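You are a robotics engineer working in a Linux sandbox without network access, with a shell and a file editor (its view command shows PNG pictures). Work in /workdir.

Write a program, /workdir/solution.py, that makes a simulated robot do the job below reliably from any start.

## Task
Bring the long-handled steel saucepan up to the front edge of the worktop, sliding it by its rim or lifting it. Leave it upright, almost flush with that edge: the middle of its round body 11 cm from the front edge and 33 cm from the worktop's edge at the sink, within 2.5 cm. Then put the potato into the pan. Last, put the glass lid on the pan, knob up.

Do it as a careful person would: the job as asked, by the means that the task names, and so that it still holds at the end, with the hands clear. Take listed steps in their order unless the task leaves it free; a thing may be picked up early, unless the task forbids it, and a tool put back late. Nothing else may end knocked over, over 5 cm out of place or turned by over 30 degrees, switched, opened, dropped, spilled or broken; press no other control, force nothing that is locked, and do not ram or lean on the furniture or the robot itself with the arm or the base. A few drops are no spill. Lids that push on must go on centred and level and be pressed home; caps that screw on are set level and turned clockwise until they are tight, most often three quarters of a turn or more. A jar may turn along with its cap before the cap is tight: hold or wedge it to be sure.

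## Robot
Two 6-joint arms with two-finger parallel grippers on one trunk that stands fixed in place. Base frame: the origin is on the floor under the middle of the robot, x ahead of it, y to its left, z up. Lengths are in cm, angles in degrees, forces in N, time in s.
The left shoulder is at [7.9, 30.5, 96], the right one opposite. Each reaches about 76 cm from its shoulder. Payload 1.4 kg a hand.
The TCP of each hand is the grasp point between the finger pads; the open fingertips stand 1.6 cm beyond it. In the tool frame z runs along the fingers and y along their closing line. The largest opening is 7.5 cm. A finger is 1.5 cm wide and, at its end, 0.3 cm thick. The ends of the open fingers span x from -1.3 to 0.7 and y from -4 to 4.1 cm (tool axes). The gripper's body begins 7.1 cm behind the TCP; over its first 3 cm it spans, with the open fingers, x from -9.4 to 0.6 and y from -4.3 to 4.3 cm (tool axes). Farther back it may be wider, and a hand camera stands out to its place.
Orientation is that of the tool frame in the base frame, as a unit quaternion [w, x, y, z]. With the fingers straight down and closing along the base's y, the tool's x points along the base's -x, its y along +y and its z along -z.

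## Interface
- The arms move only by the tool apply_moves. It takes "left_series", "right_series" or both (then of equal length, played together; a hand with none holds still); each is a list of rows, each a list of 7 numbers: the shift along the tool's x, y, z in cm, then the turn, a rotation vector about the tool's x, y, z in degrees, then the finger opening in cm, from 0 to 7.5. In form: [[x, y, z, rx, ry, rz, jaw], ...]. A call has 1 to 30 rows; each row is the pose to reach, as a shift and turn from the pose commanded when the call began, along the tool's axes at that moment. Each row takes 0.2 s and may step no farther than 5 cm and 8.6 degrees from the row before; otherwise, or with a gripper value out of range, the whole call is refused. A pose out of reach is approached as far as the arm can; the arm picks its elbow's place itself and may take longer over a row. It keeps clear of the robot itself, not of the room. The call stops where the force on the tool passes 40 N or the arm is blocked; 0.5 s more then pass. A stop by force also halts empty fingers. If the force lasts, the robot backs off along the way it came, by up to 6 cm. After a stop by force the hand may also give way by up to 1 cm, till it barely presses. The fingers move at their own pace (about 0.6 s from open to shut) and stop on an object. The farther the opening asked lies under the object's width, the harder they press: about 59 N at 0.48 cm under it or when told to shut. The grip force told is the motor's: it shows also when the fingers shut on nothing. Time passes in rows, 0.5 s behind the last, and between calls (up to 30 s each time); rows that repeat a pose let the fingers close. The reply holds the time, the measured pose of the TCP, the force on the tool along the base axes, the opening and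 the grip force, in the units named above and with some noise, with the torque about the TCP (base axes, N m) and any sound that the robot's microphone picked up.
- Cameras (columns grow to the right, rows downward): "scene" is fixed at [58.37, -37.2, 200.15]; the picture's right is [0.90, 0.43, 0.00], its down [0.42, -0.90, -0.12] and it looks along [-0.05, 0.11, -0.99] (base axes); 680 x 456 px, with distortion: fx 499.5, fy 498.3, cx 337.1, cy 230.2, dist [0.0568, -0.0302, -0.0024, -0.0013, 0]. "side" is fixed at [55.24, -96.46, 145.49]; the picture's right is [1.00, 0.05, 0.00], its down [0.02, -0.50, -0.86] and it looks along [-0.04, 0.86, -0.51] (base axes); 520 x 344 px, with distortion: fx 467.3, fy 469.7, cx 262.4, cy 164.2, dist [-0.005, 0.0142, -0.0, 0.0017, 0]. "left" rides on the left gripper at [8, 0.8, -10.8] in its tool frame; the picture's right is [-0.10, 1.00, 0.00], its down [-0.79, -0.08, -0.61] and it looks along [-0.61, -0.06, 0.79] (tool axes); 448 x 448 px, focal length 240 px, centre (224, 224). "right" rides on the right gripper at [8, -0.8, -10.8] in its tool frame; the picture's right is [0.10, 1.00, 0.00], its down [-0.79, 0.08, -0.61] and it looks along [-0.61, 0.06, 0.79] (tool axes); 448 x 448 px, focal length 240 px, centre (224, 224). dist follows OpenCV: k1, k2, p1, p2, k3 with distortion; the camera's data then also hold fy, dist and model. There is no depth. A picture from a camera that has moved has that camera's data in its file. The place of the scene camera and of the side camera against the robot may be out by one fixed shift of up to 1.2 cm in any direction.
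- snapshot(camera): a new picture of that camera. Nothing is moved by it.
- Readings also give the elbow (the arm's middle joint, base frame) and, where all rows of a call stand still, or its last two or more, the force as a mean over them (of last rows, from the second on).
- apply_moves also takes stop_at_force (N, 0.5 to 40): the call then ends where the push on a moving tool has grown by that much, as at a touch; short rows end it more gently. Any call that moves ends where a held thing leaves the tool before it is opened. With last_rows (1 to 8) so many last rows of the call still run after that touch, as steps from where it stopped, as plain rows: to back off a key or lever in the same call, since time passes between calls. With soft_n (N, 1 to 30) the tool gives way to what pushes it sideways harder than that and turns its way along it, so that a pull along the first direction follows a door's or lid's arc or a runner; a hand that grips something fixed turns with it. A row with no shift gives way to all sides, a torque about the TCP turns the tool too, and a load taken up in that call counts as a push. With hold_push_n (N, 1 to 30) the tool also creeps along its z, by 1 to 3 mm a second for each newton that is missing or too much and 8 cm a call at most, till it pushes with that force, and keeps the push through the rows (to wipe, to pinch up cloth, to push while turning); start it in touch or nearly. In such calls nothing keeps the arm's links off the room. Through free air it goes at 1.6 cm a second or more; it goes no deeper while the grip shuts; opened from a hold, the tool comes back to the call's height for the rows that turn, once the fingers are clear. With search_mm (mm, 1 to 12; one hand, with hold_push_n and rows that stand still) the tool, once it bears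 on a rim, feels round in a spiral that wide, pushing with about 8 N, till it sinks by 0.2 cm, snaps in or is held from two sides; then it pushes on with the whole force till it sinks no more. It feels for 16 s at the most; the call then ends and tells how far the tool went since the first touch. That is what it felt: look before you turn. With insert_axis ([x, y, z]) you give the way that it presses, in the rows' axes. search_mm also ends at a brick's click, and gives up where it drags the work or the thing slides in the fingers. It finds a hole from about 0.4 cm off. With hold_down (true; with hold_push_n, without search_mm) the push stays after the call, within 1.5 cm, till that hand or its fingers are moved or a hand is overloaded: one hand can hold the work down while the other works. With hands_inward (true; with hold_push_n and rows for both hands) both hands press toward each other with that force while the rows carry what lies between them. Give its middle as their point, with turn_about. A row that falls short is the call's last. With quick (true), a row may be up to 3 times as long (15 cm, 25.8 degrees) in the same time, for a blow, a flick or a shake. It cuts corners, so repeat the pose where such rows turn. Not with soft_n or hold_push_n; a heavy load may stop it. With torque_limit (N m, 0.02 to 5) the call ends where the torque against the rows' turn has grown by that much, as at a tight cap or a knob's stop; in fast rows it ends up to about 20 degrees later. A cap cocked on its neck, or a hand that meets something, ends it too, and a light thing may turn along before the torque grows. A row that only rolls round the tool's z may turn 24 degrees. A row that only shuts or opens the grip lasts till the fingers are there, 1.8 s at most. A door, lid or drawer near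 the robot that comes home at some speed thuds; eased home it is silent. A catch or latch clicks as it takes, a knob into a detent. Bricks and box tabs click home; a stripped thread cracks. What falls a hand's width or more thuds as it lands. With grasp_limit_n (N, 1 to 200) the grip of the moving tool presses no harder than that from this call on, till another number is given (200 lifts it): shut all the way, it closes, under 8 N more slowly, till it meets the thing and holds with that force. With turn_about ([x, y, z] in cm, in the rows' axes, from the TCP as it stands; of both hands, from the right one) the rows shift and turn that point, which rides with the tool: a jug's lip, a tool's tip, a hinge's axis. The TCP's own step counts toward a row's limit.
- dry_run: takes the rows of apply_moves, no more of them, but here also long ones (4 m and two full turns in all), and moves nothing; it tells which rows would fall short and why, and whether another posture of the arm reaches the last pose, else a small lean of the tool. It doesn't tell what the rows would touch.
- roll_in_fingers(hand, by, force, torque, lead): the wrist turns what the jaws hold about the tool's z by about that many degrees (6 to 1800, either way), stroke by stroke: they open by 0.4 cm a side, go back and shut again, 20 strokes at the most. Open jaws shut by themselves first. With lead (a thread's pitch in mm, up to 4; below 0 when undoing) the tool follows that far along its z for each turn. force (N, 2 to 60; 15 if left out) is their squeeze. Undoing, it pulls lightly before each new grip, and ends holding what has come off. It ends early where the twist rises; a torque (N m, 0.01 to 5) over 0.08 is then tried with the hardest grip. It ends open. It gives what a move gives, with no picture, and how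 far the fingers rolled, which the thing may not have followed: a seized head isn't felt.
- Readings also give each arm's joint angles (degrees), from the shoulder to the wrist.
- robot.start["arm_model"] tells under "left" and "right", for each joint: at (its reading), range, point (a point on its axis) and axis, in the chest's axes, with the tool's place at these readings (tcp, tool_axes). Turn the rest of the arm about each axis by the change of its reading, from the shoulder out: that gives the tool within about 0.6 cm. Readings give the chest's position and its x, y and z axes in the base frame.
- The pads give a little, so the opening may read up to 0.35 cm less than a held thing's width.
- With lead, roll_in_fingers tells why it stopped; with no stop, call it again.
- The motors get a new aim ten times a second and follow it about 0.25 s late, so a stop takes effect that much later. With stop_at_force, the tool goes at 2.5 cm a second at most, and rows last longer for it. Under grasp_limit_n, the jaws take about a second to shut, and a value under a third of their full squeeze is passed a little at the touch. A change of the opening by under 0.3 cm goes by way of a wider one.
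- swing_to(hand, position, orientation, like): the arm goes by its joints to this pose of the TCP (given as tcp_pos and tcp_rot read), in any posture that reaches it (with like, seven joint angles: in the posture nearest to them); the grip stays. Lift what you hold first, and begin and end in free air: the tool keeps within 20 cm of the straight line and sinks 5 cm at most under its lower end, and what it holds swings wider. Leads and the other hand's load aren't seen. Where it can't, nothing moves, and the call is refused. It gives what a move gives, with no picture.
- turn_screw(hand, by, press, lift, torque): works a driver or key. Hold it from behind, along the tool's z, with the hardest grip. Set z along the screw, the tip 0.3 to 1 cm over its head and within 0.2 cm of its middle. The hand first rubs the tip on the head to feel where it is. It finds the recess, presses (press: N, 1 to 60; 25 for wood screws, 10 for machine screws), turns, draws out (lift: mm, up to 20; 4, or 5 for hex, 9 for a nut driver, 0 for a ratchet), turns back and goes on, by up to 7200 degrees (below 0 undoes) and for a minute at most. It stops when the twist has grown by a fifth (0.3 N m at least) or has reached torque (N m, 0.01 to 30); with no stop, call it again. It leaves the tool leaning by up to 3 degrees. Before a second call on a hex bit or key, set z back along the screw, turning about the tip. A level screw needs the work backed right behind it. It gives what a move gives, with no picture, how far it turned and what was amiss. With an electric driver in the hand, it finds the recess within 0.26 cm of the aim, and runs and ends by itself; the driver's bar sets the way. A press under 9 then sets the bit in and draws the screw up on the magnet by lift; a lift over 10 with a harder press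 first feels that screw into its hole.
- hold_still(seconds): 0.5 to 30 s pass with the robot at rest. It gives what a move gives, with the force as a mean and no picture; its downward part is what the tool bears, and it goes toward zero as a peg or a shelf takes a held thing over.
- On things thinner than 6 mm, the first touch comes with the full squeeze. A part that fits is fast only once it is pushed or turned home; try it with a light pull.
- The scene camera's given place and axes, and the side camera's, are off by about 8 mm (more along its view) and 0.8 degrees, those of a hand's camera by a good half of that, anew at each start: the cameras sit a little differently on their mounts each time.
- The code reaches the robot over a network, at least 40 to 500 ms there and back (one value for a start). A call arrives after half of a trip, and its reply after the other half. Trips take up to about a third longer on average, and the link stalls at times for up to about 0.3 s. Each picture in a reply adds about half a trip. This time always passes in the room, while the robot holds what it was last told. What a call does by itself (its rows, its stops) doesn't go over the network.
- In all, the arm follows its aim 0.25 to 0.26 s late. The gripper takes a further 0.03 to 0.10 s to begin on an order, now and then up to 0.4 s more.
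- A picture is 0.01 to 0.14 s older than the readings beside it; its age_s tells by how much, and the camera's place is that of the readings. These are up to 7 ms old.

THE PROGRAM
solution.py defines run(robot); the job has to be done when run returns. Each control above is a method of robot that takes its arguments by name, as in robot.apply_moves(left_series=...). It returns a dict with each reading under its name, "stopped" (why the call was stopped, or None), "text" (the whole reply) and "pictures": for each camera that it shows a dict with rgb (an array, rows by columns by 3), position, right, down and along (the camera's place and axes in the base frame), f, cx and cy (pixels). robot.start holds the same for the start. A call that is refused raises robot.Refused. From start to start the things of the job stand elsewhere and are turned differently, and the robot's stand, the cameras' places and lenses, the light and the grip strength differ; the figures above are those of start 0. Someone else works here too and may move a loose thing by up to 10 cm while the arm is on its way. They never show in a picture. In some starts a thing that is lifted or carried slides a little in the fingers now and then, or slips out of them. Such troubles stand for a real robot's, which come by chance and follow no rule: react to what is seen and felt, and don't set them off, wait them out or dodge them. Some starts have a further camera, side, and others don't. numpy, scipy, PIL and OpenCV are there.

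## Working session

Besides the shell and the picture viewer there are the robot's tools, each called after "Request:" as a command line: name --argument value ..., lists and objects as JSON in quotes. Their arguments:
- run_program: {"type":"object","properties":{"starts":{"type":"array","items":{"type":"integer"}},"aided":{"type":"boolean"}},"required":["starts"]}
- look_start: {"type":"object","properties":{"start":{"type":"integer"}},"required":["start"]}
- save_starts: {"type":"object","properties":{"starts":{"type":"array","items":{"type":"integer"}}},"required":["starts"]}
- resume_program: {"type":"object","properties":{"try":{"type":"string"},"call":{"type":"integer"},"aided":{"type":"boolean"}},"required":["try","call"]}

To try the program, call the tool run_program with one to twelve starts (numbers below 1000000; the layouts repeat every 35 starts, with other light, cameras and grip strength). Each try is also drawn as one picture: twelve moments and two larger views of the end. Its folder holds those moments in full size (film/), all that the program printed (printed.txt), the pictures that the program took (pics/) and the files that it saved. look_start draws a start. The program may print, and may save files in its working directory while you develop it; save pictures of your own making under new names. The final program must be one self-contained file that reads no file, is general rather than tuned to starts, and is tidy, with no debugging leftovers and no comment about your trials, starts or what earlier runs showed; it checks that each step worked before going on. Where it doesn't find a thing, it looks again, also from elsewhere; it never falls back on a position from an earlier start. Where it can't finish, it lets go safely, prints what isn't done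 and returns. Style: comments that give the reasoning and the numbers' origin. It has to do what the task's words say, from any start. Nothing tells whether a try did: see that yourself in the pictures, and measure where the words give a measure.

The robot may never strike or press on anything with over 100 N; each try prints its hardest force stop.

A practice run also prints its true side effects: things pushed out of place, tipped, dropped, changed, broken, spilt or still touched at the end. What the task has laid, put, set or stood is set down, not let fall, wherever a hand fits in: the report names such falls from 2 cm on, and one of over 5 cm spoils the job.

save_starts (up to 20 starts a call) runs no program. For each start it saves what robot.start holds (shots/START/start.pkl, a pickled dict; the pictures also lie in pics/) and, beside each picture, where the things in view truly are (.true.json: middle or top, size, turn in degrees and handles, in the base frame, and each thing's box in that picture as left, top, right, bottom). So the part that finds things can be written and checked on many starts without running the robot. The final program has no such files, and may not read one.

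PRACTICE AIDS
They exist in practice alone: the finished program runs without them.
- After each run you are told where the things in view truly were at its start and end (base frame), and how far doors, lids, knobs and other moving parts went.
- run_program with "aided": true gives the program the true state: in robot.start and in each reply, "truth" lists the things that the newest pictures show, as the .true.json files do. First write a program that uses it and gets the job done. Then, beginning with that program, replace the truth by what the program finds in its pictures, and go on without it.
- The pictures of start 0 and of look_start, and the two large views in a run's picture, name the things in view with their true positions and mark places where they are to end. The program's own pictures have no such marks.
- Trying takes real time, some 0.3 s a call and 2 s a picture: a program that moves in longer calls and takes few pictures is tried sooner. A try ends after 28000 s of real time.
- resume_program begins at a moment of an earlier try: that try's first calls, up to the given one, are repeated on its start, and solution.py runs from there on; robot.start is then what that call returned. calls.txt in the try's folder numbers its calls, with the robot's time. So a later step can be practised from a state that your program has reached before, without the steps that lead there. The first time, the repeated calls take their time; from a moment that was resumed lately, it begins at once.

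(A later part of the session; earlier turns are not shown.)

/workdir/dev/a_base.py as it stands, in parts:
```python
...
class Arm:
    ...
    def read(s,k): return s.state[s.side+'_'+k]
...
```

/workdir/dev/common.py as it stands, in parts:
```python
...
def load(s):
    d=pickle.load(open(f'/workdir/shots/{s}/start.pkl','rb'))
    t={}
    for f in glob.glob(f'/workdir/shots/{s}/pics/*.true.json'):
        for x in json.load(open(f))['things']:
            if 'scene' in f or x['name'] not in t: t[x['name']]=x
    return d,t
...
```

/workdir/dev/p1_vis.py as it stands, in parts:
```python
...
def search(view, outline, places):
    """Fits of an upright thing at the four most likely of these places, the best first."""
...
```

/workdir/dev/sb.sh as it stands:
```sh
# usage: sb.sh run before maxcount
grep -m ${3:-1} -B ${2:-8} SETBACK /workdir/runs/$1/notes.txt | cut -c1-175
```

Request:
run_program --starts '[108,109,111,113,114,119,115,116,117,118,120,121]' --aided true

```text
start 108: the program ran to its end; ended at 201 s after 121 calls; force stops 0; side effects: none; picture: runs/011_start108/film.png
truly, at the start (base frame, cm): saucepan middle [71.5, -26.6, 94.9], turned -90.0 degrees; long worktop top [52.0, 32.0, 90.0], turned -90.0 degrees; potato middle [47.0, -38.9, 92.6], turned 122.0 degrees; saucepan lid middle [53.7, 21.6, 92.9], turned -86.0 degrees; dishwasher start button middle [40.4, -33.5, 79.1], slid to -0.0 (shut 0.0, open 0.2); dishwasher program dial middle [39.5, -5.7, 79.7], turned to 0.0 degrees (shut 0.0, open 240.0); cutlery drawer middle [58.2, 50.5, 72.7], slid to 0.0 (shut 0.0, open 46.0); bottle brush middle [68.5, 20.0, 93.2], turned -92.0 degrees
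truly, at the end (base frame, cm): saucepan middle [53.0, -16.9, 94.9], turned -60.0 degrees; long worktop top [52.0, 32.0, 90.0], turned -90.0 degrees; potato middle [48.7, -9.8, 93.1], turned -149.0 degrees; saucepan lid middle [48.9, -9.6, 101.5], turned -118.0 degrees
truly, parts that move: dishwasher start button slides from 0 (shut) to 2 (open) mm: -0 at the start, -0 to -0 on the way, -0 at the end; dishwasher program dial turns from 0 (shut) to 240 (open) degrees: 0 at the start, 0 to 0 on the way, 0 at the end; cutlery drawer slides from 0 (shut) to 460 (open) mm: 0 at the start, 0 to 0 on the way, 0 at the end
Looking again: the pan has been moved
Done: the pan stands at the front edge, with the potato in it and the lid on.

start 109: the program ran to its end; ended at 143 s after 92 calls; force stops 0; side effects: none; picture: runs/011_start109/film.png
truly, at the start (base frame, cm): saucepan middle [67.5, -11.0, 94.9], turned -90.0 degrees; long worktop top [47.0, 42.0, 90.0], turned -90.0 degrees; potato middle [51.5, -27.4, 92.6], turned 60.0 degrees; saucepan lid middle [50.0, 23.0, 92.9], turned -90.0 degrees; dishwasher start button middle [35.4, -23.6, 79.1], slid to -0.0 (shut 0.0, open 0.2); bottle brush middle [63.5, 30.0, 93.2], turned -92.0 degrees; cutlery drawer middle [53.2, 60.5, 72.7], slid to 0.0 (shut 0.0, open 46.0); dish brush middle [70.5, 27.0, 92.0], turned -86.0 degrees
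truly, at the end (base frame, cm): saucepan middle [48.7, -6.5, 94.9], turned -46.0 degrees; long worktop top [47.0, 42.0, 90.0], turned -90.0 degrees; potato middle [42.9, -0.7, 93.1], turned 45.0 degrees; saucepan lid middle [42.8, -0.6, 101.6], turned -114.0 degrees
truly, parts that move: dishwasher start button slides from 0 (shut) to 2 (open) mm: -0 at the start, -0 to -0 on the way, -0 at the end; cutlery drawer slides from 0 (shut) to 460 (open) mm: 0 at the start, 0 to 0 on the way, 0 at the end; dishwasher program dial turns from 0 (shut) to 240 (open) degrees: 0 at the start, 0 to 0 on the way, 0 at the end
Looking again: the lid has been moved
Done: the pan stands at the front edge, with the potato in it and the lid on.

start 111: the program ran to its end; ended at 245 s after 133 calls; force stops 0; side effects: none; picture: runs/011_start111/film.png
truly, at the start (base frame, cm): saucepan middle [70.1, -25.8, 94.9], turned -90.0 degrees; long worktop top [47.0, 27.0, 90.0], turned -90.0 degrees; potato middle [45.1, -39.8, 92.6], turned 168.0 degrees; saucepan lid middle [50.0, 8.0, 92.9], turned -90.0 degrees; dishwasher start button middle [35.4, -38.6, 79.1], slid to -0.0 (shut 0.0, open 0.2); dishwasher program dial middle [34.5, -10.8, 79.7], turned to 0.0 degrees (shut 0.0, open 240.0); cutlery drawer middle [53.2, 45.5, 72.7], slid to 0.0 (shut 0.0, open 46.0); bottle brush middle [63.5, 15.0, 93.2], turned -92.0 degrees
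truly, at the end (base frame, cm): saucepan middle [50.6, -20.8, 94.9], turned -47.0 degrees; long worktop top [47.0, 27.0, 90.0], turned -90.0 degrees; potato middle [44.8, -15.0, 93.1], turned -155.0 degrees; saucepan lid middle [44.9, -14.6, 101.6], turned -110.0 degrees
truly, parts that move: dishwasher start button slides from 0 (shut) to 2 (open) mm: -0 at the start, -0 to -0 on the way, -0 at the end; dishwasher program dial turns from 0 (shut) to 240 (open) degrees: 0 at the start, 0 to 0 on the way, 0 at the end; cutlery drawer slides from 0 (shut) to 460 (open) mm: 0 at the start, 0 to 0 on the way, 0 at the end; dishwasher power button slides from 0 (shut) to 2 (open) mm: -0 at the start, -0 to -0 on the way, -0 at the end
Looking again: the pan has been moved
Done: the pan stands at the front edge, with the potato in it and the lid on.

start 113: the program ran to its end; ended at 148 s after 88 calls; force stops 0; side effects: none; picture: runs/011_start113/film.png
truly, at the start (base frame, cm): saucepan middle [72.8, -14.6, 94.9], turned -90.0 degrees; long worktop top [52.0, 47.0, 90.0], turned -90.0 degrees; potato middle [52.9, -21.7, 92.6], turned 175.0 degrees; saucepan lid middle [55.0, 28.0, 92.9], turned -90.0 degrees; dishwasher power button middle [40.4, 15.1, 79.1], slid to -0.0 (shut 0.0, open 0.2); dishwasher program dial middle [39.5, 9.3, 79.7], turned to 0.0 degrees (shut 0.0, open 240.0); bottle brush middle [68.5, 35.0, 93.2], turned -92.0 degrees
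truly, at the end (base frame, cm): saucepan middle [54.2, -1.2, 94.9], turned -47.0 degrees; long worktop top [52.0, 47.0, 90.0], turned -90.0 degrees; potato middle [49.2, 5.9, 93.1], turned -137.0 degrees; saucepan lid middle [48.5, 5.0, 101.6], turned -116.0 degrees
truly, parts that move: dishwasher power button slides from 0 (shut) to 2 (open) mm: -0 at the start, -0 to -0 on the way, -0 at the end; dishwasher program dial turns from 0 (shut) to 240 (open) degrees: 0 at the start, 0 to 0 on the way, 0 at the end
Done: the pan stands at the front edge, with the potato in it and the lid on.

start 114: the program ran to its end; ended at 415 s after 223 calls; force stops 0; side effects: none; picture: runs/011_start114/film.png
truly, at the start (base frame, cm): saucepan middle [66.9, -21.3, 94.9], turned -90.0 degrees; long worktop top [47.0, 42.0, 90.0], turned -90.0 degrees; potato middle [42.3, -29.9, 92.6], turned 87.0 degrees; saucepan lid middle [49.7, 27.9, 92.9], turned -90.0 degrees; dishwasher start button middle [35.4, -23.6, 79.1], slid to -0.0 (shut 0.0, open 0.2); bottle brush middle [63.5, 30.0, 93.2], turned -92.0 degrees; cutlery drawer middle [53.2, 60.5, 72.7], slid to 0.0 (shut 0.0, open 46.0); dish brush middle [70.5, 27.0, 92.0], turned -86.0 degrees
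truly, at the end (base frame, cm): saucepan middle [49.3, -7.6, 94.9], turned -57.0 degrees; long worktop top [47.0, 42.0, 90.0], turned -90.0 degrees; potato middle [45.3, -0.6, 93.1], turned 45.0 degrees; saucepan lid middle [49.7, 27.9, 92.9], turned -90.0 degrees
truly, parts that move: dishwasher start button slides from 0 (shut) to 2 (open) mm: -0 at the start, -0 to -0 on the way, -0 at the end; cutlery drawer slides from 0 (shut) to 460 (open) mm: 0 at the start, 0 to 0 on the way, 0 at the end
Looking again: the fingers missed the pan's rim
Looking again: the fingers missed the pan's rim
Looking again: the fingers missed the pan's rim
Looking again: the fingers missed the pan's rim
Looking again: the fingers missed the pan's rim
Looking again: the fingers missed the pan's rim
Looking again: the fingers missed the pan's rim
Looking again: the fingers missed the pan's rim
Looking again: the fingers missed the pan's rim
Looking again: the fingers missed the pan's rim
Looking again: the fingers missed the pan's rim
Looking again: the fingers missed the pan's rim
Not done: the lid is not on the pan

start 119: the program ran to its end; ended at 249 s after 166 calls; force stops 0; side effects: none; picture: runs/011_start119/film.png
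truly, at the start (base frame, cm): saucepan middle [65.6, 9.3, 94.9], turned -90.0 degrees; long worktop top [42.0, 67.0, 90.0], turned -90.0 degrees; potato middle [48.0, -1.0, 92.6], turned 171.0 degrees; saucepan lid middle [45.0, 48.0, 92.9], turned -90.0 degrees; colander tray middle [55.5, -45.5, 85.2], turned -90.0 degrees; dishwasher power button middle [30.4, 35.1, 79.1], slid to -0.0 (shut 0.0, open 0.2); dishwasher program dial middle [29.5, 29.3, 79.7], turned to 0.0 degrees (shut 0.0, open 240.0); waste cover middle [62.2, -44.2, 67.6], turned -90.0 degrees; bottle brush middle [58.5, 55.0, 93.2], turned -92.0 degrees; dish brush middle [65.5, 52.0, 92.0], turned -86.0 degrees
truly, at the end (base frame, cm): saucepan middle [46.4, 19.9, 94.9], turned -31.0 degrees; long worktop top [42.0, 67.0, 90.0], turned -90.0 degrees; potato middle [38.5, 24.0, 93.1], turned 170.0 degrees; saucepan lid middle [39.3, 24.1, 101.6], turned -126.0 degrees; bottle brush middle [58.5, 55.0, 93.2], turned -92.0 degrees; colander tray middle [55.5, -45.5, 85.2], turned -90.0 degrees
truly, parts that move: dishwasher power button slides from 0 (shut) to 2 (open) mm: -0 at the start, -0 to -0 on the way, -0 at the end; dishwasher program dial turns from 0 (shut) to 240 (open) degrees: 0 at the start, 0 to 0 on the way, 0 at the end; tap spout turns from 0 (shut) to 50 (open) degrees: 0 at the start, 0 to 0 on the way, 0 at the end
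Looking again: the fingers missed the pan's rim
Looking again: the fingers missed the pan's rim
Looking again: the fingers missed the potato
Looking again: the lid slipped out of the fingers
Looking again: the lid slipped out of the fingers
Done: the pan stands at the front edge, with the potato in it and the lid on.

start 115: the program ran to its end; ended at 157 s after 97 calls; force stops 0; side effects: none; picture: runs/011_start115/film.png
truly, at the start (base frame, cm): saucepan middle [66.7, -25.5, 94.9], turned -90.0 degrees; long worktop top [42.0, 27.0, 90.0], turned -90.0 degrees; potato middle [46.2, -41.8, 92.6], turned -70.0 degrees; saucepan lid middle [45.0, 8.0, 92.9], turned -90.0 degrees; dishwasher start button middle [30.4, -38.6, 79.1], slid to -0.0 (shut 0.0, open 0.2); bottle brush middle [58.5, 15.0, 93.2], turned -92.0 degrees; cutlery drawer middle [48.2, 45.5, 72.7], slid to 0.0 (shut 0.0, open 46.0); dish brush middle [65.5, 12.0, 92.0], turned -86.0 degrees; dishwasher program dial middle [29.5, -10.8, 79.7], turned to 0.0 degrees (shut 0.0, open 240.0)
truly, at the end (base frame, cm): saucepan middle [45.0, -20.7, 94.9], turned -44.0 degrees; long worktop top [42.0, 27.0, 90.0], turned -90.0 degrees; potato middle [38.1, -15.4, 93.1], turned 28.0 degrees; saucepan lid middle [38.9, -14.8, 101.5], turned -108.0 degrees
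truly, parts that move: dishwasher start button slides from 0 (shut) to 2 (open) mm: -0 at the start, -0 to -0 on the way, -0 at the end; cutlery drawer slides from 0 (shut) to 460 (open) mm: 0 at the start, 0 to 0 on the way, 0 at the end; dishwasher program dial turns from 0 (shut) to 240 (open) degrees: 0 at the start, 0 to 0 on the way, 0 at the end
Looking again: the fingers missed the pan's rim
Done: the pan stands at the front edge, with the potato in it and the lid on.

start 116: the program ran to its end; ended at 390 s after 227 calls; force stops 0; side effects: none; picture: runs/011_start116/film.png
truly, at the start (base frame, cm): saucepan middle [68.3, -19.5, 94.9], turned -90.0 degrees; long worktop top [52.0, 37.0, 90.0], turned -90.0 degrees; potato middle [49.1, -28.7, 92.6], turned -78.0 degrees; saucepan lid middle [52.9, 23.4, 92.9], turned -177.0 degrees; dishwasher start button middle [40.4, -28.5, 79.1], slid to -0.0 (shut 0.0, open 0.2); dishwasher power button middle [40.4, 5.1, 79.1], slid to -0.0 (shut 0.0, open 0.2); bottle brush middle [68.5, 25.0, 93.2], turned -92.0 degrees; cutlery drawer middle [58.2, 55.5, 72.7], slid to 0.0 (shut 0.0, open 46.0)
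truly, at the end (base frame, cm): saucepan middle [55.3, -11.6, 94.9], turned -45.0 degrees; long worktop top [52.0, 37.0, 90.0], turned -90.0 degrees; potato middle [49.4, -5.1, 93.1], turned -140.0 degrees; saucepan lid middle [49.5, -5.9, 101.6], turned 152.0 degrees
truly, parts that move: dishwasher start button slides from 0 (shut) to 2 (open) mm: -0 at the start, -0 to -0 on the way, -0 at the end; dishwasher power button slides from 0 (shut) to 2 (open) mm: -0 at the start, -0 to -0 on the way, -0 at the end; cutlery drawer slides from 0 (shut) to 460 (open) mm: 0 at the start, 0 to 0 on the way, 0 at the end; dishwasher program dial turns from 0 (shut) to 240 (open) degrees: 0 at the start, 0 to 0 on the way, 0 at the end
Looking again: the fingers missed the pan's rim
Looking again: the fingers missed the pan's rim
Looking again: the fingers missed the pan's rim
Looking again: the fingers missed the pan's rim
Looking again: the fingers missed the pan's rim
Looking again: the fingers missed the pan's rim
Looking again: the fingers missed the pan's rim
Looking again: the fingers missed the pan's rim
Looking again: the pan has been moved
Done: the pan stands at the front edge, with the potato in it and the lid on.

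start 117: the program ran to its end; ended at 176 s after 111 calls; force stops 0; side effects: none; picture: runs/011_start117/film.png
truly, at the start (base frame, cm): saucepan middle [66.6, -26.7, 94.9], turned -90.0 degrees; long worktop top [47.0, 32.0, 90.0], turned -90.0 degrees; potato middle [47.3, -37.0, 92.6], turned -124.0 degrees; saucepan lid middle [49.3, 11.7, 92.9], turned 178.0 degrees; dishwasher start button middle [35.4, -33.5, 79.1], slid to -0.0 (shut 0.0, open 0.2); cutlery drawer middle [53.2, 50.5, 72.7], slid to 0.0 (shut 0.0, open 46.0); dishwasher program dial middle [34.5, -5.7, 79.7], turned to 0.0 degrees (shut 0.0, open 240.0); bottle brush middle [63.5, 20.0, 93.2], turned -92.0 degrees
truly, at the end (base frame, cm): saucepan middle [50.5, -15.7, 94.9], turned -43.0 degrees; long worktop top [47.0, 32.0, 90.0], turned -90.0 degrees; potato middle [45.0, -10.1, 93.1], turned -152.0 degrees; saucepan lid middle [44.5, -10.1, 101.5], turned 154.0 degrees
truly, parts that move: dishwasher start button slides from 0 (shut) to 2 (open) mm: -0 at the start, -0 to -0 on the way, -0 at the end; cutlery drawer slides from 0 (shut) to 460 (open) mm: 0 at the start, 0 to 0 on the way, 0 at the end; dishwasher program dial turns from 0 (shut) to 240 (open) degrees: 0 at the start, 0 to 0 on the way, 0 at the end
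Looking again: the fingers missed the pan's rim
Looking again: the fingers missed the pan's rim
Done: the pan stands at the front edge, with the potato in it and the lid on.

start 118: the program ran to its end; ended at 316 s after 173 calls; force stops 0; side effects: none; picture: runs/011_start118/film.png
truly, at the start (base frame, cm): saucepan middle [67.3, -15.0, 94.9], turned -90.0 degrees; long worktop top [47.0, 42.0, 90.0], turned -90.0 degrees; potato middle [50.2, -26.8, 92.6], turned -62.0 degrees; saucepan lid middle [48.6, 14.1, 92.9], turned 172.0 degrees; dishwasher start button middle [35.4, -23.6, 79.1], slid to -0.0 (shut 0.0, open 0.2); dishwasher program dial middle [34.5, 4.3, 79.7], turned to 0.0 degrees (shut 0.0, open 240.0); bottle brush middle [63.5, 30.0, 93.2], turned -92.0 degrees; cutlery drawer middle [53.2, 60.5, 72.7], slid to 0.0 (shut 0.0, open 46.0); dish brush middle [70.5, 27.0, 92.0], turned -86.0 degrees
truly, at the end (base frame, cm): saucepan middle [50.1, -5.0, 94.9], turned -47.0 degrees; long worktop top [47.0, 42.0, 90.0], turned -90.0 degrees; potato middle [43.4, 0.4, 93.1], turned 39.0 degrees; saucepan lid middle [44.4, 1.0, 101.5], turned 157.0 degrees
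truly, parts that move: dishwasher start button slides from 0 (shut) to 2 (open) mm: -0 at the start, -0 to -0 on the way, -0 at the end; dishwasher program dial turns from 0 (shut) to 240 (open) degrees: 0 at the start, 0 to 0 on the way, 0 at the end; cutlery drawer slides from 0 (shut) to 460 (open) mm: 0 at the start, 0 to 0 on the way, 0 at the end; dishwasher power button slides from 0 (shut) to 2 (open) mm: -0 at the start, -0 to -0 on the way, -0 at the end
Looking again: the fingers missed the pan's rim
Looking again: the pan has been moved
Done: the pan stands at the front edge, with the potato in it and the lid on.

start 120: the program ran to its end; ended at 181 s after 117 calls; force stops 0; side effects: none; picture: runs/011_start120/film.png
truly, at the start (base frame, cm): saucepan middle [66.7, -33.2, 94.9], turned -90.0 degrees; long worktop top [47.0, 22.0, 90.0], turned -90.0 degrees; potato middle [39.1, -47.7, 92.6], turned 107.0 degrees; saucepan lid middle [48.1, 6.9, 92.9], turned -85.0 degrees; dishwasher start button middle [35.4, -43.5, 79.1], slid to -0.0 (shut 0.0, open 0.2); bottle brush middle [63.5, 10.0, 93.2], turned -92.0 degrees; cutlery drawer middle [53.2, 40.5, 72.7], slid to 0.0 (shut 0.0, open 46.0); dishwasher program dial middle [34.5, -15.7, 79.7], turned to 0.0 degrees (shut 0.0, open 240.0)
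truly, at the end (base frame, cm): saucepan middle [48.3, -26.9, 94.9], turned -57.0 degrees; long worktop top [47.0, 22.0, 90.0], turned -90.0 degrees; potato middle [43.2, -19.8, 93.1], turned -158.0 degrees; saucepan lid middle [43.8, -19.9, 101.5], turned -113.0 degrees
truly, parts that move: dishwasher start button slides from 0 (shut) to 2 (open) mm: -0 at the start, -0 to -0 on the way, -0 at the end; cutlery drawer slides from 0 (shut) to 460 (open) mm: 0 at the start, 0 to 0 on the way, 0 at the end; dishwasher program dial turns from 0 (shut) to 240 (open) degrees: 0 at the start, 0 to 0 on the way, 0 at the end; dishwasher power button slides from 0 (shut) to 2 (open) mm: -0 at the start, -0 to -0 on the way, -0 at the end
Looking again: the fingers missed the pan's rim
Looking again: the fingers missed the pan's rim
Done: the pan stands at the front edge, with the potato in it and the lid on.

start 121: the program ran to its end; ended at 237 s after 133 calls; force stops 0; side effects: none; picture: runs/011_start121/film.png
truly, at the start (base frame, cm): saucepan middle [68.1, -20.4, 94.9], turned -90.0 degrees; long worktop top [47.0, 42.0, 90.0], turned -90.0 degrees; potato middle [43.7, -24.5, 92.6], turned -166.0 degrees; saucepan lid middle [49.5, 20.3, 92.9], turned -91.0 degrees; dishwasher start button middle [35.4, -23.6, 79.1], slid to -0.0 (shut 0.0, open 0.2); dishwasher power button middle [35.4, 10.0, 79.1], slid to -0.0 (shut 0.0, open 0.2); dishwasher program dial middle [34.5, 4.3, 79.7], turned to 0.0 degrees (shut 0.0, open 240.0); bottle brush middle [63.5, 30.0, 93.2], turned -92.0 degrees; cutlery drawer middle [53.2, 60.5, 72.7], slid to 0.0 (shut 0.0, open 46.0); dish brush middle [70.5, 27.0, 92.0], turned -86.0 degrees
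truly, at the end (base frame, cm): saucepan middle [50.6, -5.3, 94.9], turned -42.0 degrees; long worktop top [47.0, 42.0, 90.0], turned -90.0 degrees; potato middle [44.6, 0.2, 93.1], turned -136.0 degrees; saucepan lid middle [44.5, 0.2, 101.5], turned -117.0 degrees
truly, parts that move: dishwasher start button slides from 0 (shut) to 2 (open) mm: -0 at the start, -0 to -0 on the way, -0 at the end; dishwasher power button slides from 0 (shut) to 2 (open) mm: -0 at the start, -0 to -0 on the way, -0 at the end; dishwasher program dial turns from 0 (shut) to 240 (open) degrees: 0 at the start, 0 to 0 on the way, 0 at the end; cutlery drawer slides from 0 (shut) to 460 (open) mm: 0 at the start, 0 to 0 on the way, 0 at the end
Looking again: the fingers missed the pan's rim
Looking again: the fingers missed the pan's rim
Looking again: the fingers missed the pan's rim
Looking again: the fingers missed the pan's rim
Done: the pan stands at the front edge, with the potato in it and the lid on.
```

```bash
cd /workdir/dev; for s in 114 116 121 117; do echo == $s; sh sb.sh 011_start$s 9 2; done
```

```text
== 114
  locate pan_outline [ 66.95 -12.72  98.8 ] [0.86 1.12 0.  ] [0.67 0.68 0.68] guess [ 67.07 -12.22  99.4 ]
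  confirm pan [ 67.15 -12.87  98.99] shift [ 0.09 -0.65  0.  ]
  slide plan right [62.26 -6.05 98.  ] heading 35.65 tilt 55.00 swing 30 way [-23.21  13.02  -9.4 ]
    r to [ 59.64  -7.99 109.  ] err [ 0.04 -0.47 -0.19] [-0.92  0.57 -0.19] lag [-0.23  0.99 -0.48] F [-12.4, -4.2, -7.7] w 5.51  
    r to [ 59.64  -7.99 104.85] err [ 0.45  0.48 -1.29] [-0.68  0.48  0.16] lag [-0.68  0.51  0.81] F [10.8, 2.4, 2.5] w 5.51  
    r to [ 59.64  -7.99 104.85] err [-0.07  0.18  0.4 ] [ 0.24 -0.89  0.27] lag [-0.61  0.33  0.41] F [5.0, 2.2, 0.6] w 5.51  
#14 right t 24.30 pan [ 66.9 -13.   94.9] y-90 t0 pot [ 42.3 -29.9  92.6] y87 t0 lid [49.7 27.9 92.9] y-90 t0
  locate pan_outline [ 67.33 -12.99  98.71] [1.21 0.88 0.01] [0.48 0.48 0.48] guess [ 67.03 -12.78  98.77]
    r to [62.26 -6.05 97.59] err [-0.23 -0.12  1.56] [ 0.69 -1.12  0.3 ] lag [-0.39  0.46 -1.15] F [1.7, 0.0, 1.8] w 5.51  
SETBACK the fingers missed the pan's rim
--
  locate pan_outline [ 66.94 -12.85  98.8 ] [0.9  1.17 0.  ] [0.67 0.68 0.68] guess [ 67.11 -12.54  99.4 ]
  confirm pan [ 67.15 -13.01  98.98] shift [ 0.08 -0.79  0.  ]
  slide plan right [62.27 -6.18 98.  ] heading 35.53 tilt 55.00 swing 30 way [-23.21  13.02  -9.4 ]
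    r to [ 59.65  -8.12 109.  ] err [ 0.03 -0.31  0.13] [-0.22  0.71 -0.36] lag [ 0.47  0.41 -0.29] F [-12.8, -3.7, -6.6] w 5.48  
    r to [ 59.65  -8.12 104.84] err [ 0.24  0.13 -1.19] [-0.09  0.47  0.35] lag [0.23 0.29 0.9 ] F [9.0, 2.2, 2.1] w 5.48  
    r to [ 59.65  -8.12 104.84] err [-0.06  0.04 -0.38] [-0.19  0.6   0.19] lag [0.29 0.25 1.28] F [-8.0, -2.5, -4.3] w 5.48  
#26 right t 47.20 pan [ 66.9 -13.   94.9] y-90 t0 pot [ 42.3 -29.9  92.6] y87 t0 lid [49.7 27.9 92.9] y-90 t0
  locate pan_outline [ 67.12 -12.92  98.76] [1.09 1.1  0.  ] [0.47 0.41 0.47] guess [ 67.03 -12.92  98.75]
    r to [62.27 -6.18 97.58] err [-0.08  0.02  1.59] [ 0.37 -1.48  0.09] lag [ 0.36  0.24 -0.3 ] F [-11.2, -3.5, -2.7] w 5.48  
SETBACK the fingers missed the pan's rim
== 116
  locate pan_outline [ 68.5  -10.95  99.5 ] [-2.49 -1.38  0.  ] [0.56 0.64 0.66] guess [ 68.05 -13.22  99.4 ]
  confirm pan [ 68.27 -10.54  99.46] shift [0.22 2.68 0.  ]
  slide plan right [62.09 -4.85 98.  ] heading 47.34 tilt 55.00 swing 45 way [-19.64   5.6   -9.4 ]
    r to [ 59.81  -7.16 109.  ] err [-0.21 -0.18 -0.25] [-0.89  0.81 -0.32] lag [-0.13  0.87 -0.27] F [-8.5, -2.7, -3.7] w 5.52  
    r to [ 59.81  -7.16 105.21] err [ 0.45  0.14 -1.41] [-0.59  0.78  0.1 ] lag [-0.58  0.74  1.14] F [0.9, -0.1, -0.5] w 5.52  
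    r to [ 59.81  -7.16 105.21] err [0.06 0.12 0.3 ] [-0.03 -0.37  0.27] lag [-0.63  0.62  0.84] F [4.7, 1.2, 1.3] w 5.52  
#14 right t 23.20 pan [ 68.3 -11.2  94.9] y-90 t0 pot [ 49.1 -28.7  92.6] y-78 t0 lid [52.9 23.4 92.9] y-177 t0
  locate pan_outline [ 69.28 -10.41 100.18] [-2.08 -3.36 -0.05] [0.49 0.49 0.49] guess [ 68.41 -10.79  99.82]
    r to [62.09 -4.85 98.06] err [-0.29 -0.11  1.97] [ 1.09 -1.66  0.86] lag [-0.34  0.73 -1.13] F [1.4, -0.7, 2.6] w 5.52  
SETBACK the fingers missed the pan's rim
--
  locate pan_outline [ 68.52 -10.88  99.57] [-2.64 -1.54  0.  ] [0.63 0.66 0.67] guess [ 68.17 -11.87  99.4 ]
  confirm pan [ 68.28 -10.46  99.46] shift [0.22 2.75 0.  ]
  slide plan right [62.1  -4.77 98.  ] heading 47.41 tilt 55.00 swing 45 way [-19.65   5.6   -9.4 ]
    r to [ 59.82  -7.08 109.  ] err [0.05 0.08 0.1 ] [-0.03  0.05  0.11] lag [ 0.01  0.26 -0.13] F [8.8, 2.3, 4.6] w 5.50  
    r to [ 59.82  -7.08 105.21] err [ 0.02  0.03 -0.86] [-0.3   1.23  0.31] lag [-0.01  0.24  0.73] F [-3.4, -0.5, -2.7] w 5.50  
    r to [ 59.82  -7.08 105.21] err [-0.01  0.06 -0.31] [-0.09  0.14  0.03] lag [-0.01  0.18  1.04] F [-2.9, -0.5, -2.4] w 5.50  
#25 right t 44.60 pan [ 68.3 -11.2  94.9] y-90 t0 pot [ 49.1 -28.7  92.6] y-78 t0 lid [52.9 23.4 92.9] y-177 t0
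  locate pan_outline [ 69.13 -10.56 100.22] [-1.64 -3.19 -0.05] [0.48 0.49 0.5 ] guess [ 68.42 -10.7   99.86]
    r to [62.1  -4.77 98.06] err [-0.21 -0.01  2.  ] [ 0.67 -1.87  0.34] lag [ 0.2   0.18 -0.96] F [-0.5, -0.7, 2.7] w 5.50  
SETBACK the fingers missed the pan's rim
== 121
  locate pan_outline [ 68.51 -11.68 100.56] [-0.24 -2.54  0.  ] [0.41 0.46 0.48] guess [ 66.66 -10.28  99.4 ]
  confirm pan [ 68.12 -11.65 100.  ] shift [ 1.47 -1.37  0.  ]
  slide plan right [63.13 -4.89 98.  ] heading 36.46 tilt 55.00 swing 46 way [-23.21  12.28  -9.4 ]
    r to [ 60.4   -6.83 109.  ] err [-0.06 -0.05 -0.05] [-0.67  0.22 -0.55] lag [-0.17  0.62 -0.59] F [-11.3, -4.0, -6.6] w 5.53  
    r to [ 60.4   -6.83 106.4 ] err [ 0.21  0.25 -1.6 ] [-0.53  1.46  0.44] lag [-0.38  0.37  1.01] F [12.7, 5.6, 4.3] w 5.53  
    r to [ 60.4   -6.83 106.4 ] err [-0.06  0.18  0.3 ] [ 0.18 -0.36  0.51] lag [-0.32  0.19  0.72] F [-7.1, -3.4, -5.7] w 5.53  
#14 right t 24.10 pan [ 68.1 -12.1  94.9] y-90 t0 pot [ 43.7 -24.5  92.6] y-166 t0 lid [49.5 20.3 92.9] y-91 t0
  locate pan_outline [ 68.52 -11.44 100.5 ] [ 0.29 -3.23 -0.01] [0.3 0.3 0.3] guess [ 68.41 -11.67 100.37]
    r to [63.13 -4.89 98.6 ] err [-0.11 -0.49  1.69] [ 0.66 -1.93  0.11] lag [-0.21  0.68 -0.98] F [-3.8, -1.9, -0.1] w 5.53  
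SETBACK the fingers missed the pan's rim
--
  locate pan_outline [ 68.42 -11.72 100.58] [-0.73 -2.68  0.  ] [0.47 0.49 0.5 ] guess [ 67.46 -10.93  99.4 ]
  confirm pan [ 68.02 -11.61 100.04] shift [ 1.29 -1.36  0.  ]
  slide plan right [63.02 -4.86 98.  ] heading 36.52 tilt 55.00 swing 46 way [-23.28  12.25  -9.4 ]
    r to [ 60.29  -6.78 109.  ] err [-0.14 -0.03  0.31] [ 0.14 -0.13 -0.36] lag [ 0.54  0.08 -0.89] F [7.9, 2.2, 4.0] w 5.51  
    r to [ 60.29  -6.78 106.4 ] err [ 0.14  0.18 -1.26] [-0.86  1.37  0.03] lag [ 0.4  -0.09  0.37] F [12.8, 5.3, 4.6] w 5.51  
    r to [ 60.29  -6.78 106.4 ] err [ 0.01  0.14 -0.16] [-0.03  0.14  0.27] lag [ 0.39 -0.23  0.53] F [-2.3, 0.4, -2.4] w 5.51  
#25 right t 47.10 pan [ 68.1 -12.1  94.9] y-90 t0 pot [ 43.7 -24.5  92.6] y-166 t0 lid [49.5 20.3 92.9] y-91 t0
  locate pan_outline [ 68.37 -11.5  100.57] [ 0.65 -3.4  -0.04] [0.32 0.33 0.33] guess [ 68.3  -11.68 100.47]
    r to [63.02 -4.86 98.64] err [-0.32 -0.25  1.76] [ 0.75 -1.76  0.56] lag [ 0.71  0.02 -1.22] F [-1.0, -1.1, 1.7] w 5.51  
SETBACK the fingers missed the pan's rim
== 117
  locate pan_outline [ 67.03 -17.79 100.54] [ 2.03 -2.3   0.  ] [0.6  0.63 0.64] guess [ 67.48 -17.34  99.4 ]
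  confirm pan [ 66.68 -18.1  100.03] shift [-0.8  -0.75  0.  ]
  slide plan right [ 62.34 -10.9   98.  ] heading 31.09 tilt 50.00 swing 46 way [-22.79   8.14  -9.4 ]
    r to [ 59.62 -12.57 109.  ] err [-0.06 -0.11  0.08] [-0.74  0.75 -0.24] lag [-0.13  0.71 -0.18] F [-3.0, -0.8, -1.4] w 5.52  
    r to [ 59.62 -12.57 105.52] err [ 0.37  0.15 -1.13] [-0.42  0.78  0.18] lag [-0.5   0.56  0.95] F [11.7, 3.2, 4.3] w 5.52  
    r to [ 59.62 -12.57 105.52] err [0.14 0.12 0.05] [ 0.19 -0.27  0.09] lag [-0.64  0.43  0.91] F [9.3, 1.4, 2.1] w 5.52  
#14 right t 22.70 pan [ 66.6 -18.4  94.9] y-90 t0 pot [ 47.3 -37.   92.6] y-124 t0 lid [49.3 11.7 92.9] y178 t0
  locate pan_outline [ 67.06 -17.84 100.3 ] [ 2.5  -2.66 -0.  ] [0.46 0.46 0.46] guess [ 66.9  -17.9  100.11]
    r to [ 62.34 -10.9   98.63] err [-0.28 -0.09  1.75] [ 0.64 -1.69  0.77] lag [-0.36  0.52 -0.85] F [0.4, 0.3, 2.1] w 5.52  
SETBACK the fingers missed the pan's rim
--
  locate pan_outline [ 67.06 -17.71 100.57] [ 1.81 -2.39  0.  ] [0.61 0.63 0.63] guess [ 67.08 -17.72  99.4 ]
  confirm pan [ 66.68 -18.   100.02] shift [-0.79 -0.66  0.  ]
  slide plan right [ 62.34 -10.81  98.  ] heading 31.17 tilt 50.00 swing 46 way [-22.79   8.14  -9.4 ]
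    r to [ 59.61 -12.48 109.  ] err [-0.04 -0.07 -0.18] [-0.33  0.21 -0.31] lag [-0.02  0.34 -0.24] F [4.9, 1.3, 4.4] w 5.49  
    r to [ 59.61 -12.48 105.5 ] err [ 0.02  0.17 -1.03] [-0.17  1.37  0.32] lag [-0.04  0.17  0.79] F [9.5, 2.3, 3.8] w 5.49  
    r to [ 59.61 -12.48 105.5 ] err [-0.02 -0.   -0.04] [0.01 0.14 0.1 ] lag [-0.02  0.18  0.84] F [-2.2, -0.2, -2.2] w 5.49  
#25 right t 42.60 pan [ 66.6 -18.4  94.9] y-90 t0 pot [ 47.3 -37.   92.6] y-124 t0 lid [49.3 11.7 92.9] y178 t0
  locate pan_outline [ 67.04 -17.9  100.28] [ 2.48 -2.66 -0.01] [0.46 0.46 0.46] guess [ 66.91 -17.83 100.15]
    r to [ 62.34 -10.81  98.62] err [-0.2   0.    1.79] [ 0.28 -1.97  0.46] lag [ 0.17  0.17 -0.95] F [-0.8, -1.7, 1.7] w 5.49  
SETBACK the fingers missed the pan's rim
```

```bash
cd /workdir/dev; cat > w1.py <<'E'
import re,glob,sys
for f in sorted(glob.glob('/workdir/runs/'+sys.argv[1]+'/notes.txt')):
    L=open(f).read().split('\n')
    for i,l in enumerate(L):
        if l.startswith('    grip') or 'fingers missed' in l:
            if 'fingers missed' in l and L[i-1].startswith('    grip'): continue
            j=i-1; out=[]
            while re.match(r'    [lr] to',L[j]):
                m=re.search(r'err (\[.*?\]).*F (\[.*?\])',L[j]); out.append(m.group(1)); j-=1
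            k=[x for x in L[:i] if x.startswith('STEP')][-1]
            print(f[14:-10],k[5:],' '.join(out[::-1]),l[:20])
E
python3 w1.py '008*' | cut -c1-150; python3 w1.py '011*' | grep -v "slide_pan \[[^]]*\] SETB" | cut -c1-150
```

```text
008_start105 slide_pan [-0.06 -0.03 -1.06] [ 0.04  0.07 -0.78]     grip 0.90 29.10 
008_start105 put_potato [ 0.06 -0.11  0.17] [-0.05 -0.06 -0.18]     grip 6.52 34.80 
008_start105 put_lid [0.24 0.19 0.12]     grip 3.97 58.50 
008_start106 slide_pan [-0.    0.16 -0.99] [-0.01  0.   -0.39]     grip 0.82 31.50 
008_start106 put_potato [0.08 0.02 0.61] [-0.   -0.04  0.39]     grip 6.52 37.00 
008_start106 put_lid      grip 3.97 53.20 
008_start107 slide_pan [ 0.17 -0.04 -0.88] [-0.01  0.07 -0.67]     grip 0.90 26.20 
008_start107 put_potato [-0.12 -0.13  0.31] [ 0.12  0.02 -0.21]     grip 6.27 35.00 
008_start107 put_lid      grip 3.97 59.80 
008_start108 slide_pan [ 0.2   0.14 -0.39] [-0.07  0.15 -0.49]     grip 0.96 32.60 
008_start108 put_potato [-0.09  0.27 -0.11] [-0.11  0.01 -0.05]     grip 6.52 36.60 
008_start108 slide_pan [-0.03 -0.05 -0.01] [-0.06 -0.05 -0.06]     grip 0.68 43.50 
008_start108 put_potato [0.01 0.06 0.51] [-0.01 -0.06  0.2 ]     grip 6.51 35.90 
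008_start109 slide_pan [-0.16  0.12  1.23] [-0.07  0.11 -0.48]     grip 0.94 27.70 
008_start109 put_potato [ 0.2  -0.08  0.23] [-0.06 -0.02 -0.36]     grip 6.38 39.70 
008_start109 put_lid      grip 3.95 51.30 
008_start110 slide_pan [ 0.06  0.07 -0.81] [ 0.12  0.07 -0.83]     grip 0.86 36.30 
008_start110 put_potato [ 0.06 -0.12  0.48] [ 0.02 -0.05  0.13]     grip 6.49 39.50 
008_start110 put_lid      grip 3.94 50.80 
008_start111 slide_pan [-0.06  0.07 -0.87] [ 0.    0.11 -0.7 ]     grip 0.84 31.80 
008_start111 put_potato [-0.07  0.02  0.64] [-0.02  0.01  0.19]     grip 6.57 35.20 
008_start111 put_lid      grip 3.93 51.10 
008_start111 put_lid      grip 3.99 50.90 
008_start112 move_lid_aside [ 0.12 -0.18 -0.09]     grip 3.93 55.70 
008_start112 slide_pan [-0.14  0.04 -1.01] [-0.02  0.   -0.52]     grip 0.99 26.90 
008_start112 put_potato [ 0.19 -0.12  0.38] [ 0.09 -0.05 -0.32]     grip 6.39 37.30 
008_start112 put_lid [ 0.16 -0.04  0.02]     grip 3.96 56.20 
008_start114 slide_pan [-0.14  0.27 -1.42] [-0.07  0.1  -0.52]     grip 0.73 43.70 
008_start114 put_potato [-0.05 -0.09  0.3 ] [-0.03 -0.02  0.1 ]     grip 6.34 37.40 
008_start114 put_lid      grip 3.98 56.10 
008_start119 slide_pan [ 0.12  0.04 -1.7 ] SETBACK the fingers 
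008_start119 slide_pan [ 0.09  0.08 -1.34] [ 0.05  0.05 -0.08]     grip 0.81 35.70 
008_start119 put_potato [ 0.09 -0.06  0.91] [-0.01  0.02 -0.25]     grip 6.47 36.40 
008_start119 put_lid [ 0.2   0.13 -0.47]     grip 3.92 51.70 
008_start132 slide_pan [0.07 0.13 0.45] [-0.01  0.12 -0.42]     grip 0.81 31.10 
008_start132 put_potato [-0.07  0.27 -0.11] [ 0.04  0.05 -0.28]     grip 6.08 39.40 
008_start132 put_lid [ 0.08  0.02 -0.11]     grip 3.99 51.30 
011_start108 slide_pan [ 0.   -0.22  0.45] [-0.04  0.03 -0.21]     grip 0.90 33.60 
011_start108 put_potato [-0.08 -0.02  0.23]     grip 6.55 35.70 
011_start108 put_lid [ 0.21 -0.19  0.13]     grip 3.97 52.70 
011_start108 put_lid      grip 4.02 53.30 
011_start109 slide_pan [0.07 0.02 0.72] [ 0.04  0.06 -0.28]     grip 0.75 35.70 
011_start109 put_potato [ 0.06 -0.12  0.75] [ 0.06 -0.08  0.24]     grip 6.32 39.30 
011_start109 put_lid      grip 3.98 50.60 
011_start111 slide_pan [-0.09 -0.24  0.84] [0.05 0.   0.19]     grip 0.84 39.70 
011_start111 put_potato [ 0.02 -0.08 -0.04]     grip 6.52 36.00 
011_start111 slide_pan [-0.07 -0.05  0.49] [-0.06 -0.1   0.13]     grip 0.80 39.90 
011_start111 put_potato [-0.02  0.04  0.36] [-0.07  0.03  0.3 ]     grip 6.44 35.70 
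011_start111 put_lid      grip 3.92 51.90 
011_start113 slide_pan [ 0.22 -0.06  0.66] [ 0.07  0.1  -0.44]     grip 1.08 27.40 
011_start113 put_potato [-0.06  0.    0.49] [-0.09 -0.04 -0.18]     grip 6.52 33.90 
011_start113 put_lid [ 0.31 -0.17  0.08]     grip 3.96 57.40 
011_start114 slide_pan [ 0.07 -0.61  0.76] [0.14 0.1  0.3 ]     grip 0.70 46.10 
011_start114 slide_pan [ 0.04 -0.02 -0.04]     grip 0.59 28.10 
011_start114 put_potato [ 0.18 -0.1   0.65] [ 0.15 -0.06  0.02]     grip 6.30 37.00 
011_start115 slide_pan [-0.11 -0.17  1.28] [-0.02 -0.06 -0.21]     grip 0.87 26.40 
011_start115 put_potato [0.44 0.04 1.07] [ 0.01 -0.04  0.14]     grip 6.49 35.00 
011_start115 put_lid      grip 3.95 58.60 
011_start116 slide_pan [-0.07  0.04  0.61] [-0.05  0.08 -0.13]     grip 1.01 28.20 
011_start116 put_potato [ 0.   -0.    0.06]     grip 6.76 35.20 
011_start116 slide_pan [-0.04 -0.12  1.41] [ 0.01  0.   -0.14]     grip 0.77 31.20 
011_start116 put_potato [-0.02  0.09  0.12]     grip 6.81 35.10 
011_start116 put_lid      grip 3.94 52.30 
011_start117 slide_pan [-0.24 -0.04  1.04] [ 0.02  0.   -0.27]     grip 0.70 33.90 
011_start117 put_potato [ 0.05 -0.22  0.18] [-0.14  0.06 -0.24]     grip 6.49 36.80 
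011_start117 put_lid      grip 3.98 55.70 
011_start118 move_lid_aside      grip 3.93 59.70 
011_start118 slide_pan [-0.28  0.09  1.38] [-0.09  0.03 -0.08]     grip 0.83 38.20 
011_start118 put_potato [ 0.1  -0.23  0.92] [-0.06  0.03  0.1 ]     grip 6.56 36.00 
011_start118 slide_pan [-0.11 -0.04  1.2 ] [-0.08  0.02 -0.14]     grip 0.81 29.40 
011_start118 put_potato [0.01 0.09 0.51] [-0.01  0.04  0.4 ]     grip 6.55 35.50 
011_start118 put_lid      grip 3.98 59.80 
011_start119 slide_pan [-0.46  0.04  1.41] [-0.09  0.09 -0.69] [ 0.09  0.1  -0.16]     grip 0.85 36.30 
011_start119 put_potato [ 0.04 -0.14  1.61] SETBACK the fingers 
011_start119 put_potato [0.23 0.08 0.35] [-0.03  0.12 -0.43]     grip 6.45 36.80 
011_start119 put_lid [ 0.28  0.17 -0.11]     grip 3.98 51.60 
011_start119 put_lid [ 0.11  0.11 -0.18]     grip 3.96 52.30 
011_start119 put_lid [ 0.19 -0.08 -0.21]     grip 3.97 51.90 
011_start120 slide_pan [-0.32 -0.14  1.11] [-0.18  0.02  0.02]     grip 0.88 36.40 
011_start120 put_potato [ 0.05 -0.01  0.47] [ 0.02  0.04 -0.12]     grip 6.53 36.60 
011_start120 put_lid      grip 4.04 53.80 
011_start121 slide_pan [-0.29 -0.28  1.25] [ 0.01  0.03 -0.66] [ 0.1   0.04 -0.01]     grip 0.66 43.80 
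011_start121 put_potato [ 0.22 -0.06  1.04] [-0.18 -0.04 -0.15]     grip 6.55 36.60 
011_start121 put_lid      grip 3.95 51.40 
```

```bash
cd /workdir/dev; grep -n -E "SETBACK|STEP" /workdir/runs/011_start119/notes.txt; awk '/STEP put_potato/{f=1} f' /workdir/runs/011_start119/notes.txt | grep -B12 SETBACK | cut -c1-175
```

```text
10:STEP slide_pan
24:SETBACK the fingers missed the pan's rim
32:STEP slide_pan
46:SETBACK the fingers missed the pan's rim
54:STEP slide_pan
82:STEP put_potato
99:SETBACK the fingers missed the potato
107:STEP put_potato
149:STEP put_lid
171:SETBACK the lid slipped out of the fingers
178:STEP put_lid
200:SETBACK the lid slipped out of the fingers
207:STEP put_lid
  confirm potato [47.35 -1.51 92.65] shift [-0.64 -0.67  0.  ]
  potato plan left heading -14.58 tilt 25.00 lean -0.00
    l to [45.1  -0.92 97.63] err [-0.12 -0.05 -0.  ] [ 0.34  0.39 -0.54] lag [ 0.07 -0.17 -0.62] F [-8.7, 7.4, -5.0] w 7.50  
#54 left t 95.10 pan [39.11 24.25 94.9 ] y-30 t0 pot [48.  -1.  92.6] y171 t0 lid [45.  48.  92.9] y-90 t0
  potato (([47.03, -1.4 , 92.65]), (-17.287151038777473)) 0.4315059 38.72
    l to [45.88 -1.1  95.19] err [-0.14 -0.26  0.1 ] [ 0.03 -0.02  0.12] lag [ 0.21  0.09 -0.72] F [4.9, -4.1, 2.4] w 7.50  
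    l to [45.88 -1.1  95.19] err [-0.03  0.04 -0.24] [0.33 0.39 0.04] lag [ 0.24  0.05 -0.48] F [-0.2, -1.2, 1.8] w 7.50  
    l to [45.88 -1.1  95.19] err [-0.03  0.02 -0.64] [0.33 0.39 0.04] lag [0.27 0.03 0.16] F [3.4, -3.3, 1.5] w 7.50  
    l to [45.88 -1.1  95.19] err [ 0.04  0.02 -0.43] [-0.04  0.32  0.08] lag [0.23 0.01 0.59] F [-2.1, 2.3, -2.4] w 7.50  
#59 left t 98.90 pan [39.11 24.25 94.9 ] y-30 t0 pot [48.  -1.  92.6] y171 t0 lid [45.  48.  92.9] y-90 t0
  potato (([47.08, -1.07, 92.65]), (-15.774272304415861)) 0.43102485 36.72
    l to [47.08 -1.07 92.65] err [ 0.04 -0.14  1.61] [-0.97 -1.46  0.04] lag [ 0.19  0.15 -1.02] F [-1.4, 0.5, 1.3] w 7.50  
SETBACK the fingers missed the potato
--
  locate lid_outline [45.28 48.29 90.32] [ 0.11 -1.34  0.  ] [0.59 0.59 0.59] guess [45.32 48.11 90.34]
    l to [45.16 48.28 95.52] err [-0.17 -0.21 -0.31] [-0.3   0.79  0.15] lag [ 0.05 -0.3  -0.29] F [-4.4, -1.7, -1.2] w 7.47  
#103 left t 162.20 pan [39.29 24.17 94.9 ] y-31 t0 pot [38.5 24.  93.1] y170 t0 lid [45.  48.  92.9] y-90 t0
  locate lid_outline [45.18 48.4  90.32] [ 0.28 -1.43  0.  ] [0.5  0.5  0.24] guess [45.28 48.29 90.32]
    l to [45.05 48.38 95.51] err [ 0.36  0.01 -0.07] [-0.13 -0.27  0.31] lag [-0.31 -0.32 -0.22] F [1.6, 0.8, 0.5] w 7.47  
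#105 left t 164.30 pan [39.29 24.17 94.9 ] y-31 t0 pot [38.5 24.  93.1] y170 t0 lid [45.  48.  92.9] y-90 t0
  locate lid_outline [45.13 48.49 90.34] [ 0.31 -1.47  0.  ] [0.49 0.48 0.24] guess [45.18 48.4  90.32]
    l to [45.   48.46 95.54] err [ 0.28  0.17 -0.11] [ 0.05 -0.18 -0.1 ] lag [-0.6  -0.49 -0.11] F [3.4, 0.9, 0.5] w 7.47  
    grip 3.98 51.60 [45.28 48.6  95.42]
    l to [45.28 48.6  97.42] err [-0.88 -0.45 -1.24] [-1.1   2.29 -0.03] lag [ 0.28 -0.01  1.14] F [-1.9, -1.7, -4.8] w 3.98  
    l to [45.28 48.6  97.42] err [-0.04 -0.06  0.11] [-0.18  0.3  -0.01] lag [0.32 0.05 1.03] F [3.3, 1.7, -2.0] w 3.98  
    l to [ 45.28  48.6  109.89] err [0.61 0.31 0.65] [ 1.52 -2.65 -0.21] lag [0. 0. 0.] F [2.3, 0.6, 2.5] w 0.01 stopped in row 7 (left hand): the held thing left the tool; th
SETBACK the lid slipped out of the fingers
--
  locate lid_outline [45.67 47.79 90.36] [ 0.27 -1.39 -0.  ] [0.57 0.57 0.57] guess [45.69 47.59 90.31]
    l to [45.54 47.76 95.56] err [-0.33 -0.22 -0.5 ] [-0.6   0.98 -0.14] lag [ 0.46  0.29 -0.  ] F [-3.0, -2.4, -0.3] w 7.49  
#121 left t 186.80 pan [39.29 24.17 94.9 ] y-31 t0 pot [38.5 24.  93.1] y170 t0 lid [45.4 47.5 92.9] y-92 t0
  locate lid_outline [45.51 47.94 90.29] [ 0.16 -1.35 -0.  ] [0.5  0.5  0.49] guess [45.67 47.79 90.36]
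    l to [45.38 47.93 95.49] err [0.37 0.07 0.16] [ 0.17 -0.25  0.19] lag [ 0.1   0.21 -0.16] F [3.6, 1.9, 1.3] w 7.49  
#123 left t 189.00 pan [39.29 24.17 94.9 ] y-31 t0 pot [38.5 24.  93.1] y170 t0 lid [45.4 47.5 92.9] y-92 t0
  locate lid_outline [45.5  47.97 90.35] [ 0.18 -1.47 -0.  ] [0.48 0.48 0.24] guess [45.51 47.94 90.29]
    l to [45.37 47.95 95.54] err [ 0.11  0.11 -0.18] [-0.23  0.27 -0.11] lag [-0.01  0.11  0.03] F [3.6, 0.7, 1.5] w 7.49  
    grip 3.96 52.30 [45.5  48.04 95.38]
    l to [45.5  48.04 97.38] err [-0.77 -0.34 -1.06] [-0.77  2.02 -0.11] lag [0.74 0.47 1.07] F [-6.9, -3.2, -5.9] w 3.96  
    l to [45.5  48.04 97.38] err [-0.17 -0.09 -0.33] [-0.23  0.69 -0.15] lag [0.91 0.56 1.4 ] F [-1.2, -1.5, -4.0] w 3.96  
    l to [ 45.5   48.04 109.91] err [ 0.85  0.25 -0.48] [ 1.32 -2.81 -0.25] lag [0. 0. 0.] F [2.1, 1.3, 2.8] w 0.01 stopped in row 7 (left hand): the held thing left the tool;
SETBACK the lid slipped out of the fingers
```

```bash
cd /workdir/dev; python3 - <<'E'
import pickle
L=pickle.load(open('/workdir/runs/011_start119/log.pkl','rb'))
for e in L:
    if 'pic' not in e and e['st'].get('stopped'):
        print(e['st']['text'][:1500]); print('---')
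E
ls /workdir/runs/011_start119 /workdir/runs/008_start119; grep -n -B3 -A6 "def reach_in" bak1/*.py | head -40
```

```text
time: 172.7
left_tcp_pos: [45.89, 48.91, 110.54]
left_tcp_rot: [0.274, -0.204, 0.938, 0.059]
left_wrist_force: [2.3, 0.6, 2.5]
left_ft_torque: [0.01, 0.02, -0.01]
left_gripper_width: 0.01
left_grip_force: 27.6
left_joint angles: [-25.5, 26.2, 0.0, 45.1, 76.2, 89.3, -0.8]
left_elbow: [18.45, 35.88, 119.67]
right_tcp_pos: [23.03, -54.54, 109.45]
right_tcp_rot: [0.27, 0.44, 0.844, -0.144]
right_wrist_force: [0.3, 0.2, 1.5]
right_ft_torque: [0.02, 0.03, -0.02]
right_gripper_width: 7.49
right_grip_force: 0.0
right_joint angles: [-55.0, -12.7, 0.0, 93.6, 63.4, 90.3, -0.1]
right_elbow: [3.67, -26.83, 121.9]
left joints allow a turn about the tool's z of: [120.0, -120.0]
chest position: [0.0, -0.01, 96.01]
chest axes: [[1.0, 0.0, 0.0], [0.0, 1.0, 0.0], [0.0, 0.0, 1.0]]
stopped in row 7 (left hand): the held thing left the tool; the commanded pose is now the measured one
---
time: 197.1
left_tcp_pos: [46.35, 48.29, 109.43]
left_tcp_rot: [0.274, -0.199, 0.939, 0.051]
left_wrist_force: [2.1, 1.3, 2.8]
left_ft_torque: [-0.04, 0.07, 0.0]
left_gripper_width: 0.01
left_grip_force: 39.0
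left_joint angles: [-24.8, 24.7, 0.0, 50.4, 72.5, 88.8, -0.5]
left_elbow: [17.69, 35.45, 120.21]
right_tcp_pos: [23.01, -54.55, 109.43]
right_tcp_rot: [0.27, 0.44, 0.844, -0.144]
right_wrist_force: [-0.1, -0.2, 0.5]
right_ft_torque: [0.0, -0.02, -0.03]
right_gripper_width: 7.49
right_grip_force: 0.0
right_joint angles: [-55.1, -12.7, 0.0, 93.7, 63.4, 90.3, -0.2]
right_elbow: [3.67, -26.83, 121.9]
left joints allow a turn about the tool's z of: [120.0, -120.0]
chest position: [0.0, -0.01, 96.01]
chest axes: [[1.0, 0.0, 0.0], [0.0, 1.0, 0.0001], [0.0, -0.0001, 1.0]]
stopped in row 7 (left hand): the held thing left the tool; the commanded pose is now the measured one
---
/workdir/runs/008_start119:
calls.txt
film
film.png
log.pkl
notes.txt
pics
printed.txt
solution.py

/workdir/runs/011_start119:
calls.txt
film
film.png
log.pkl
notes.txt
pics
printed.txt
solution.py
```

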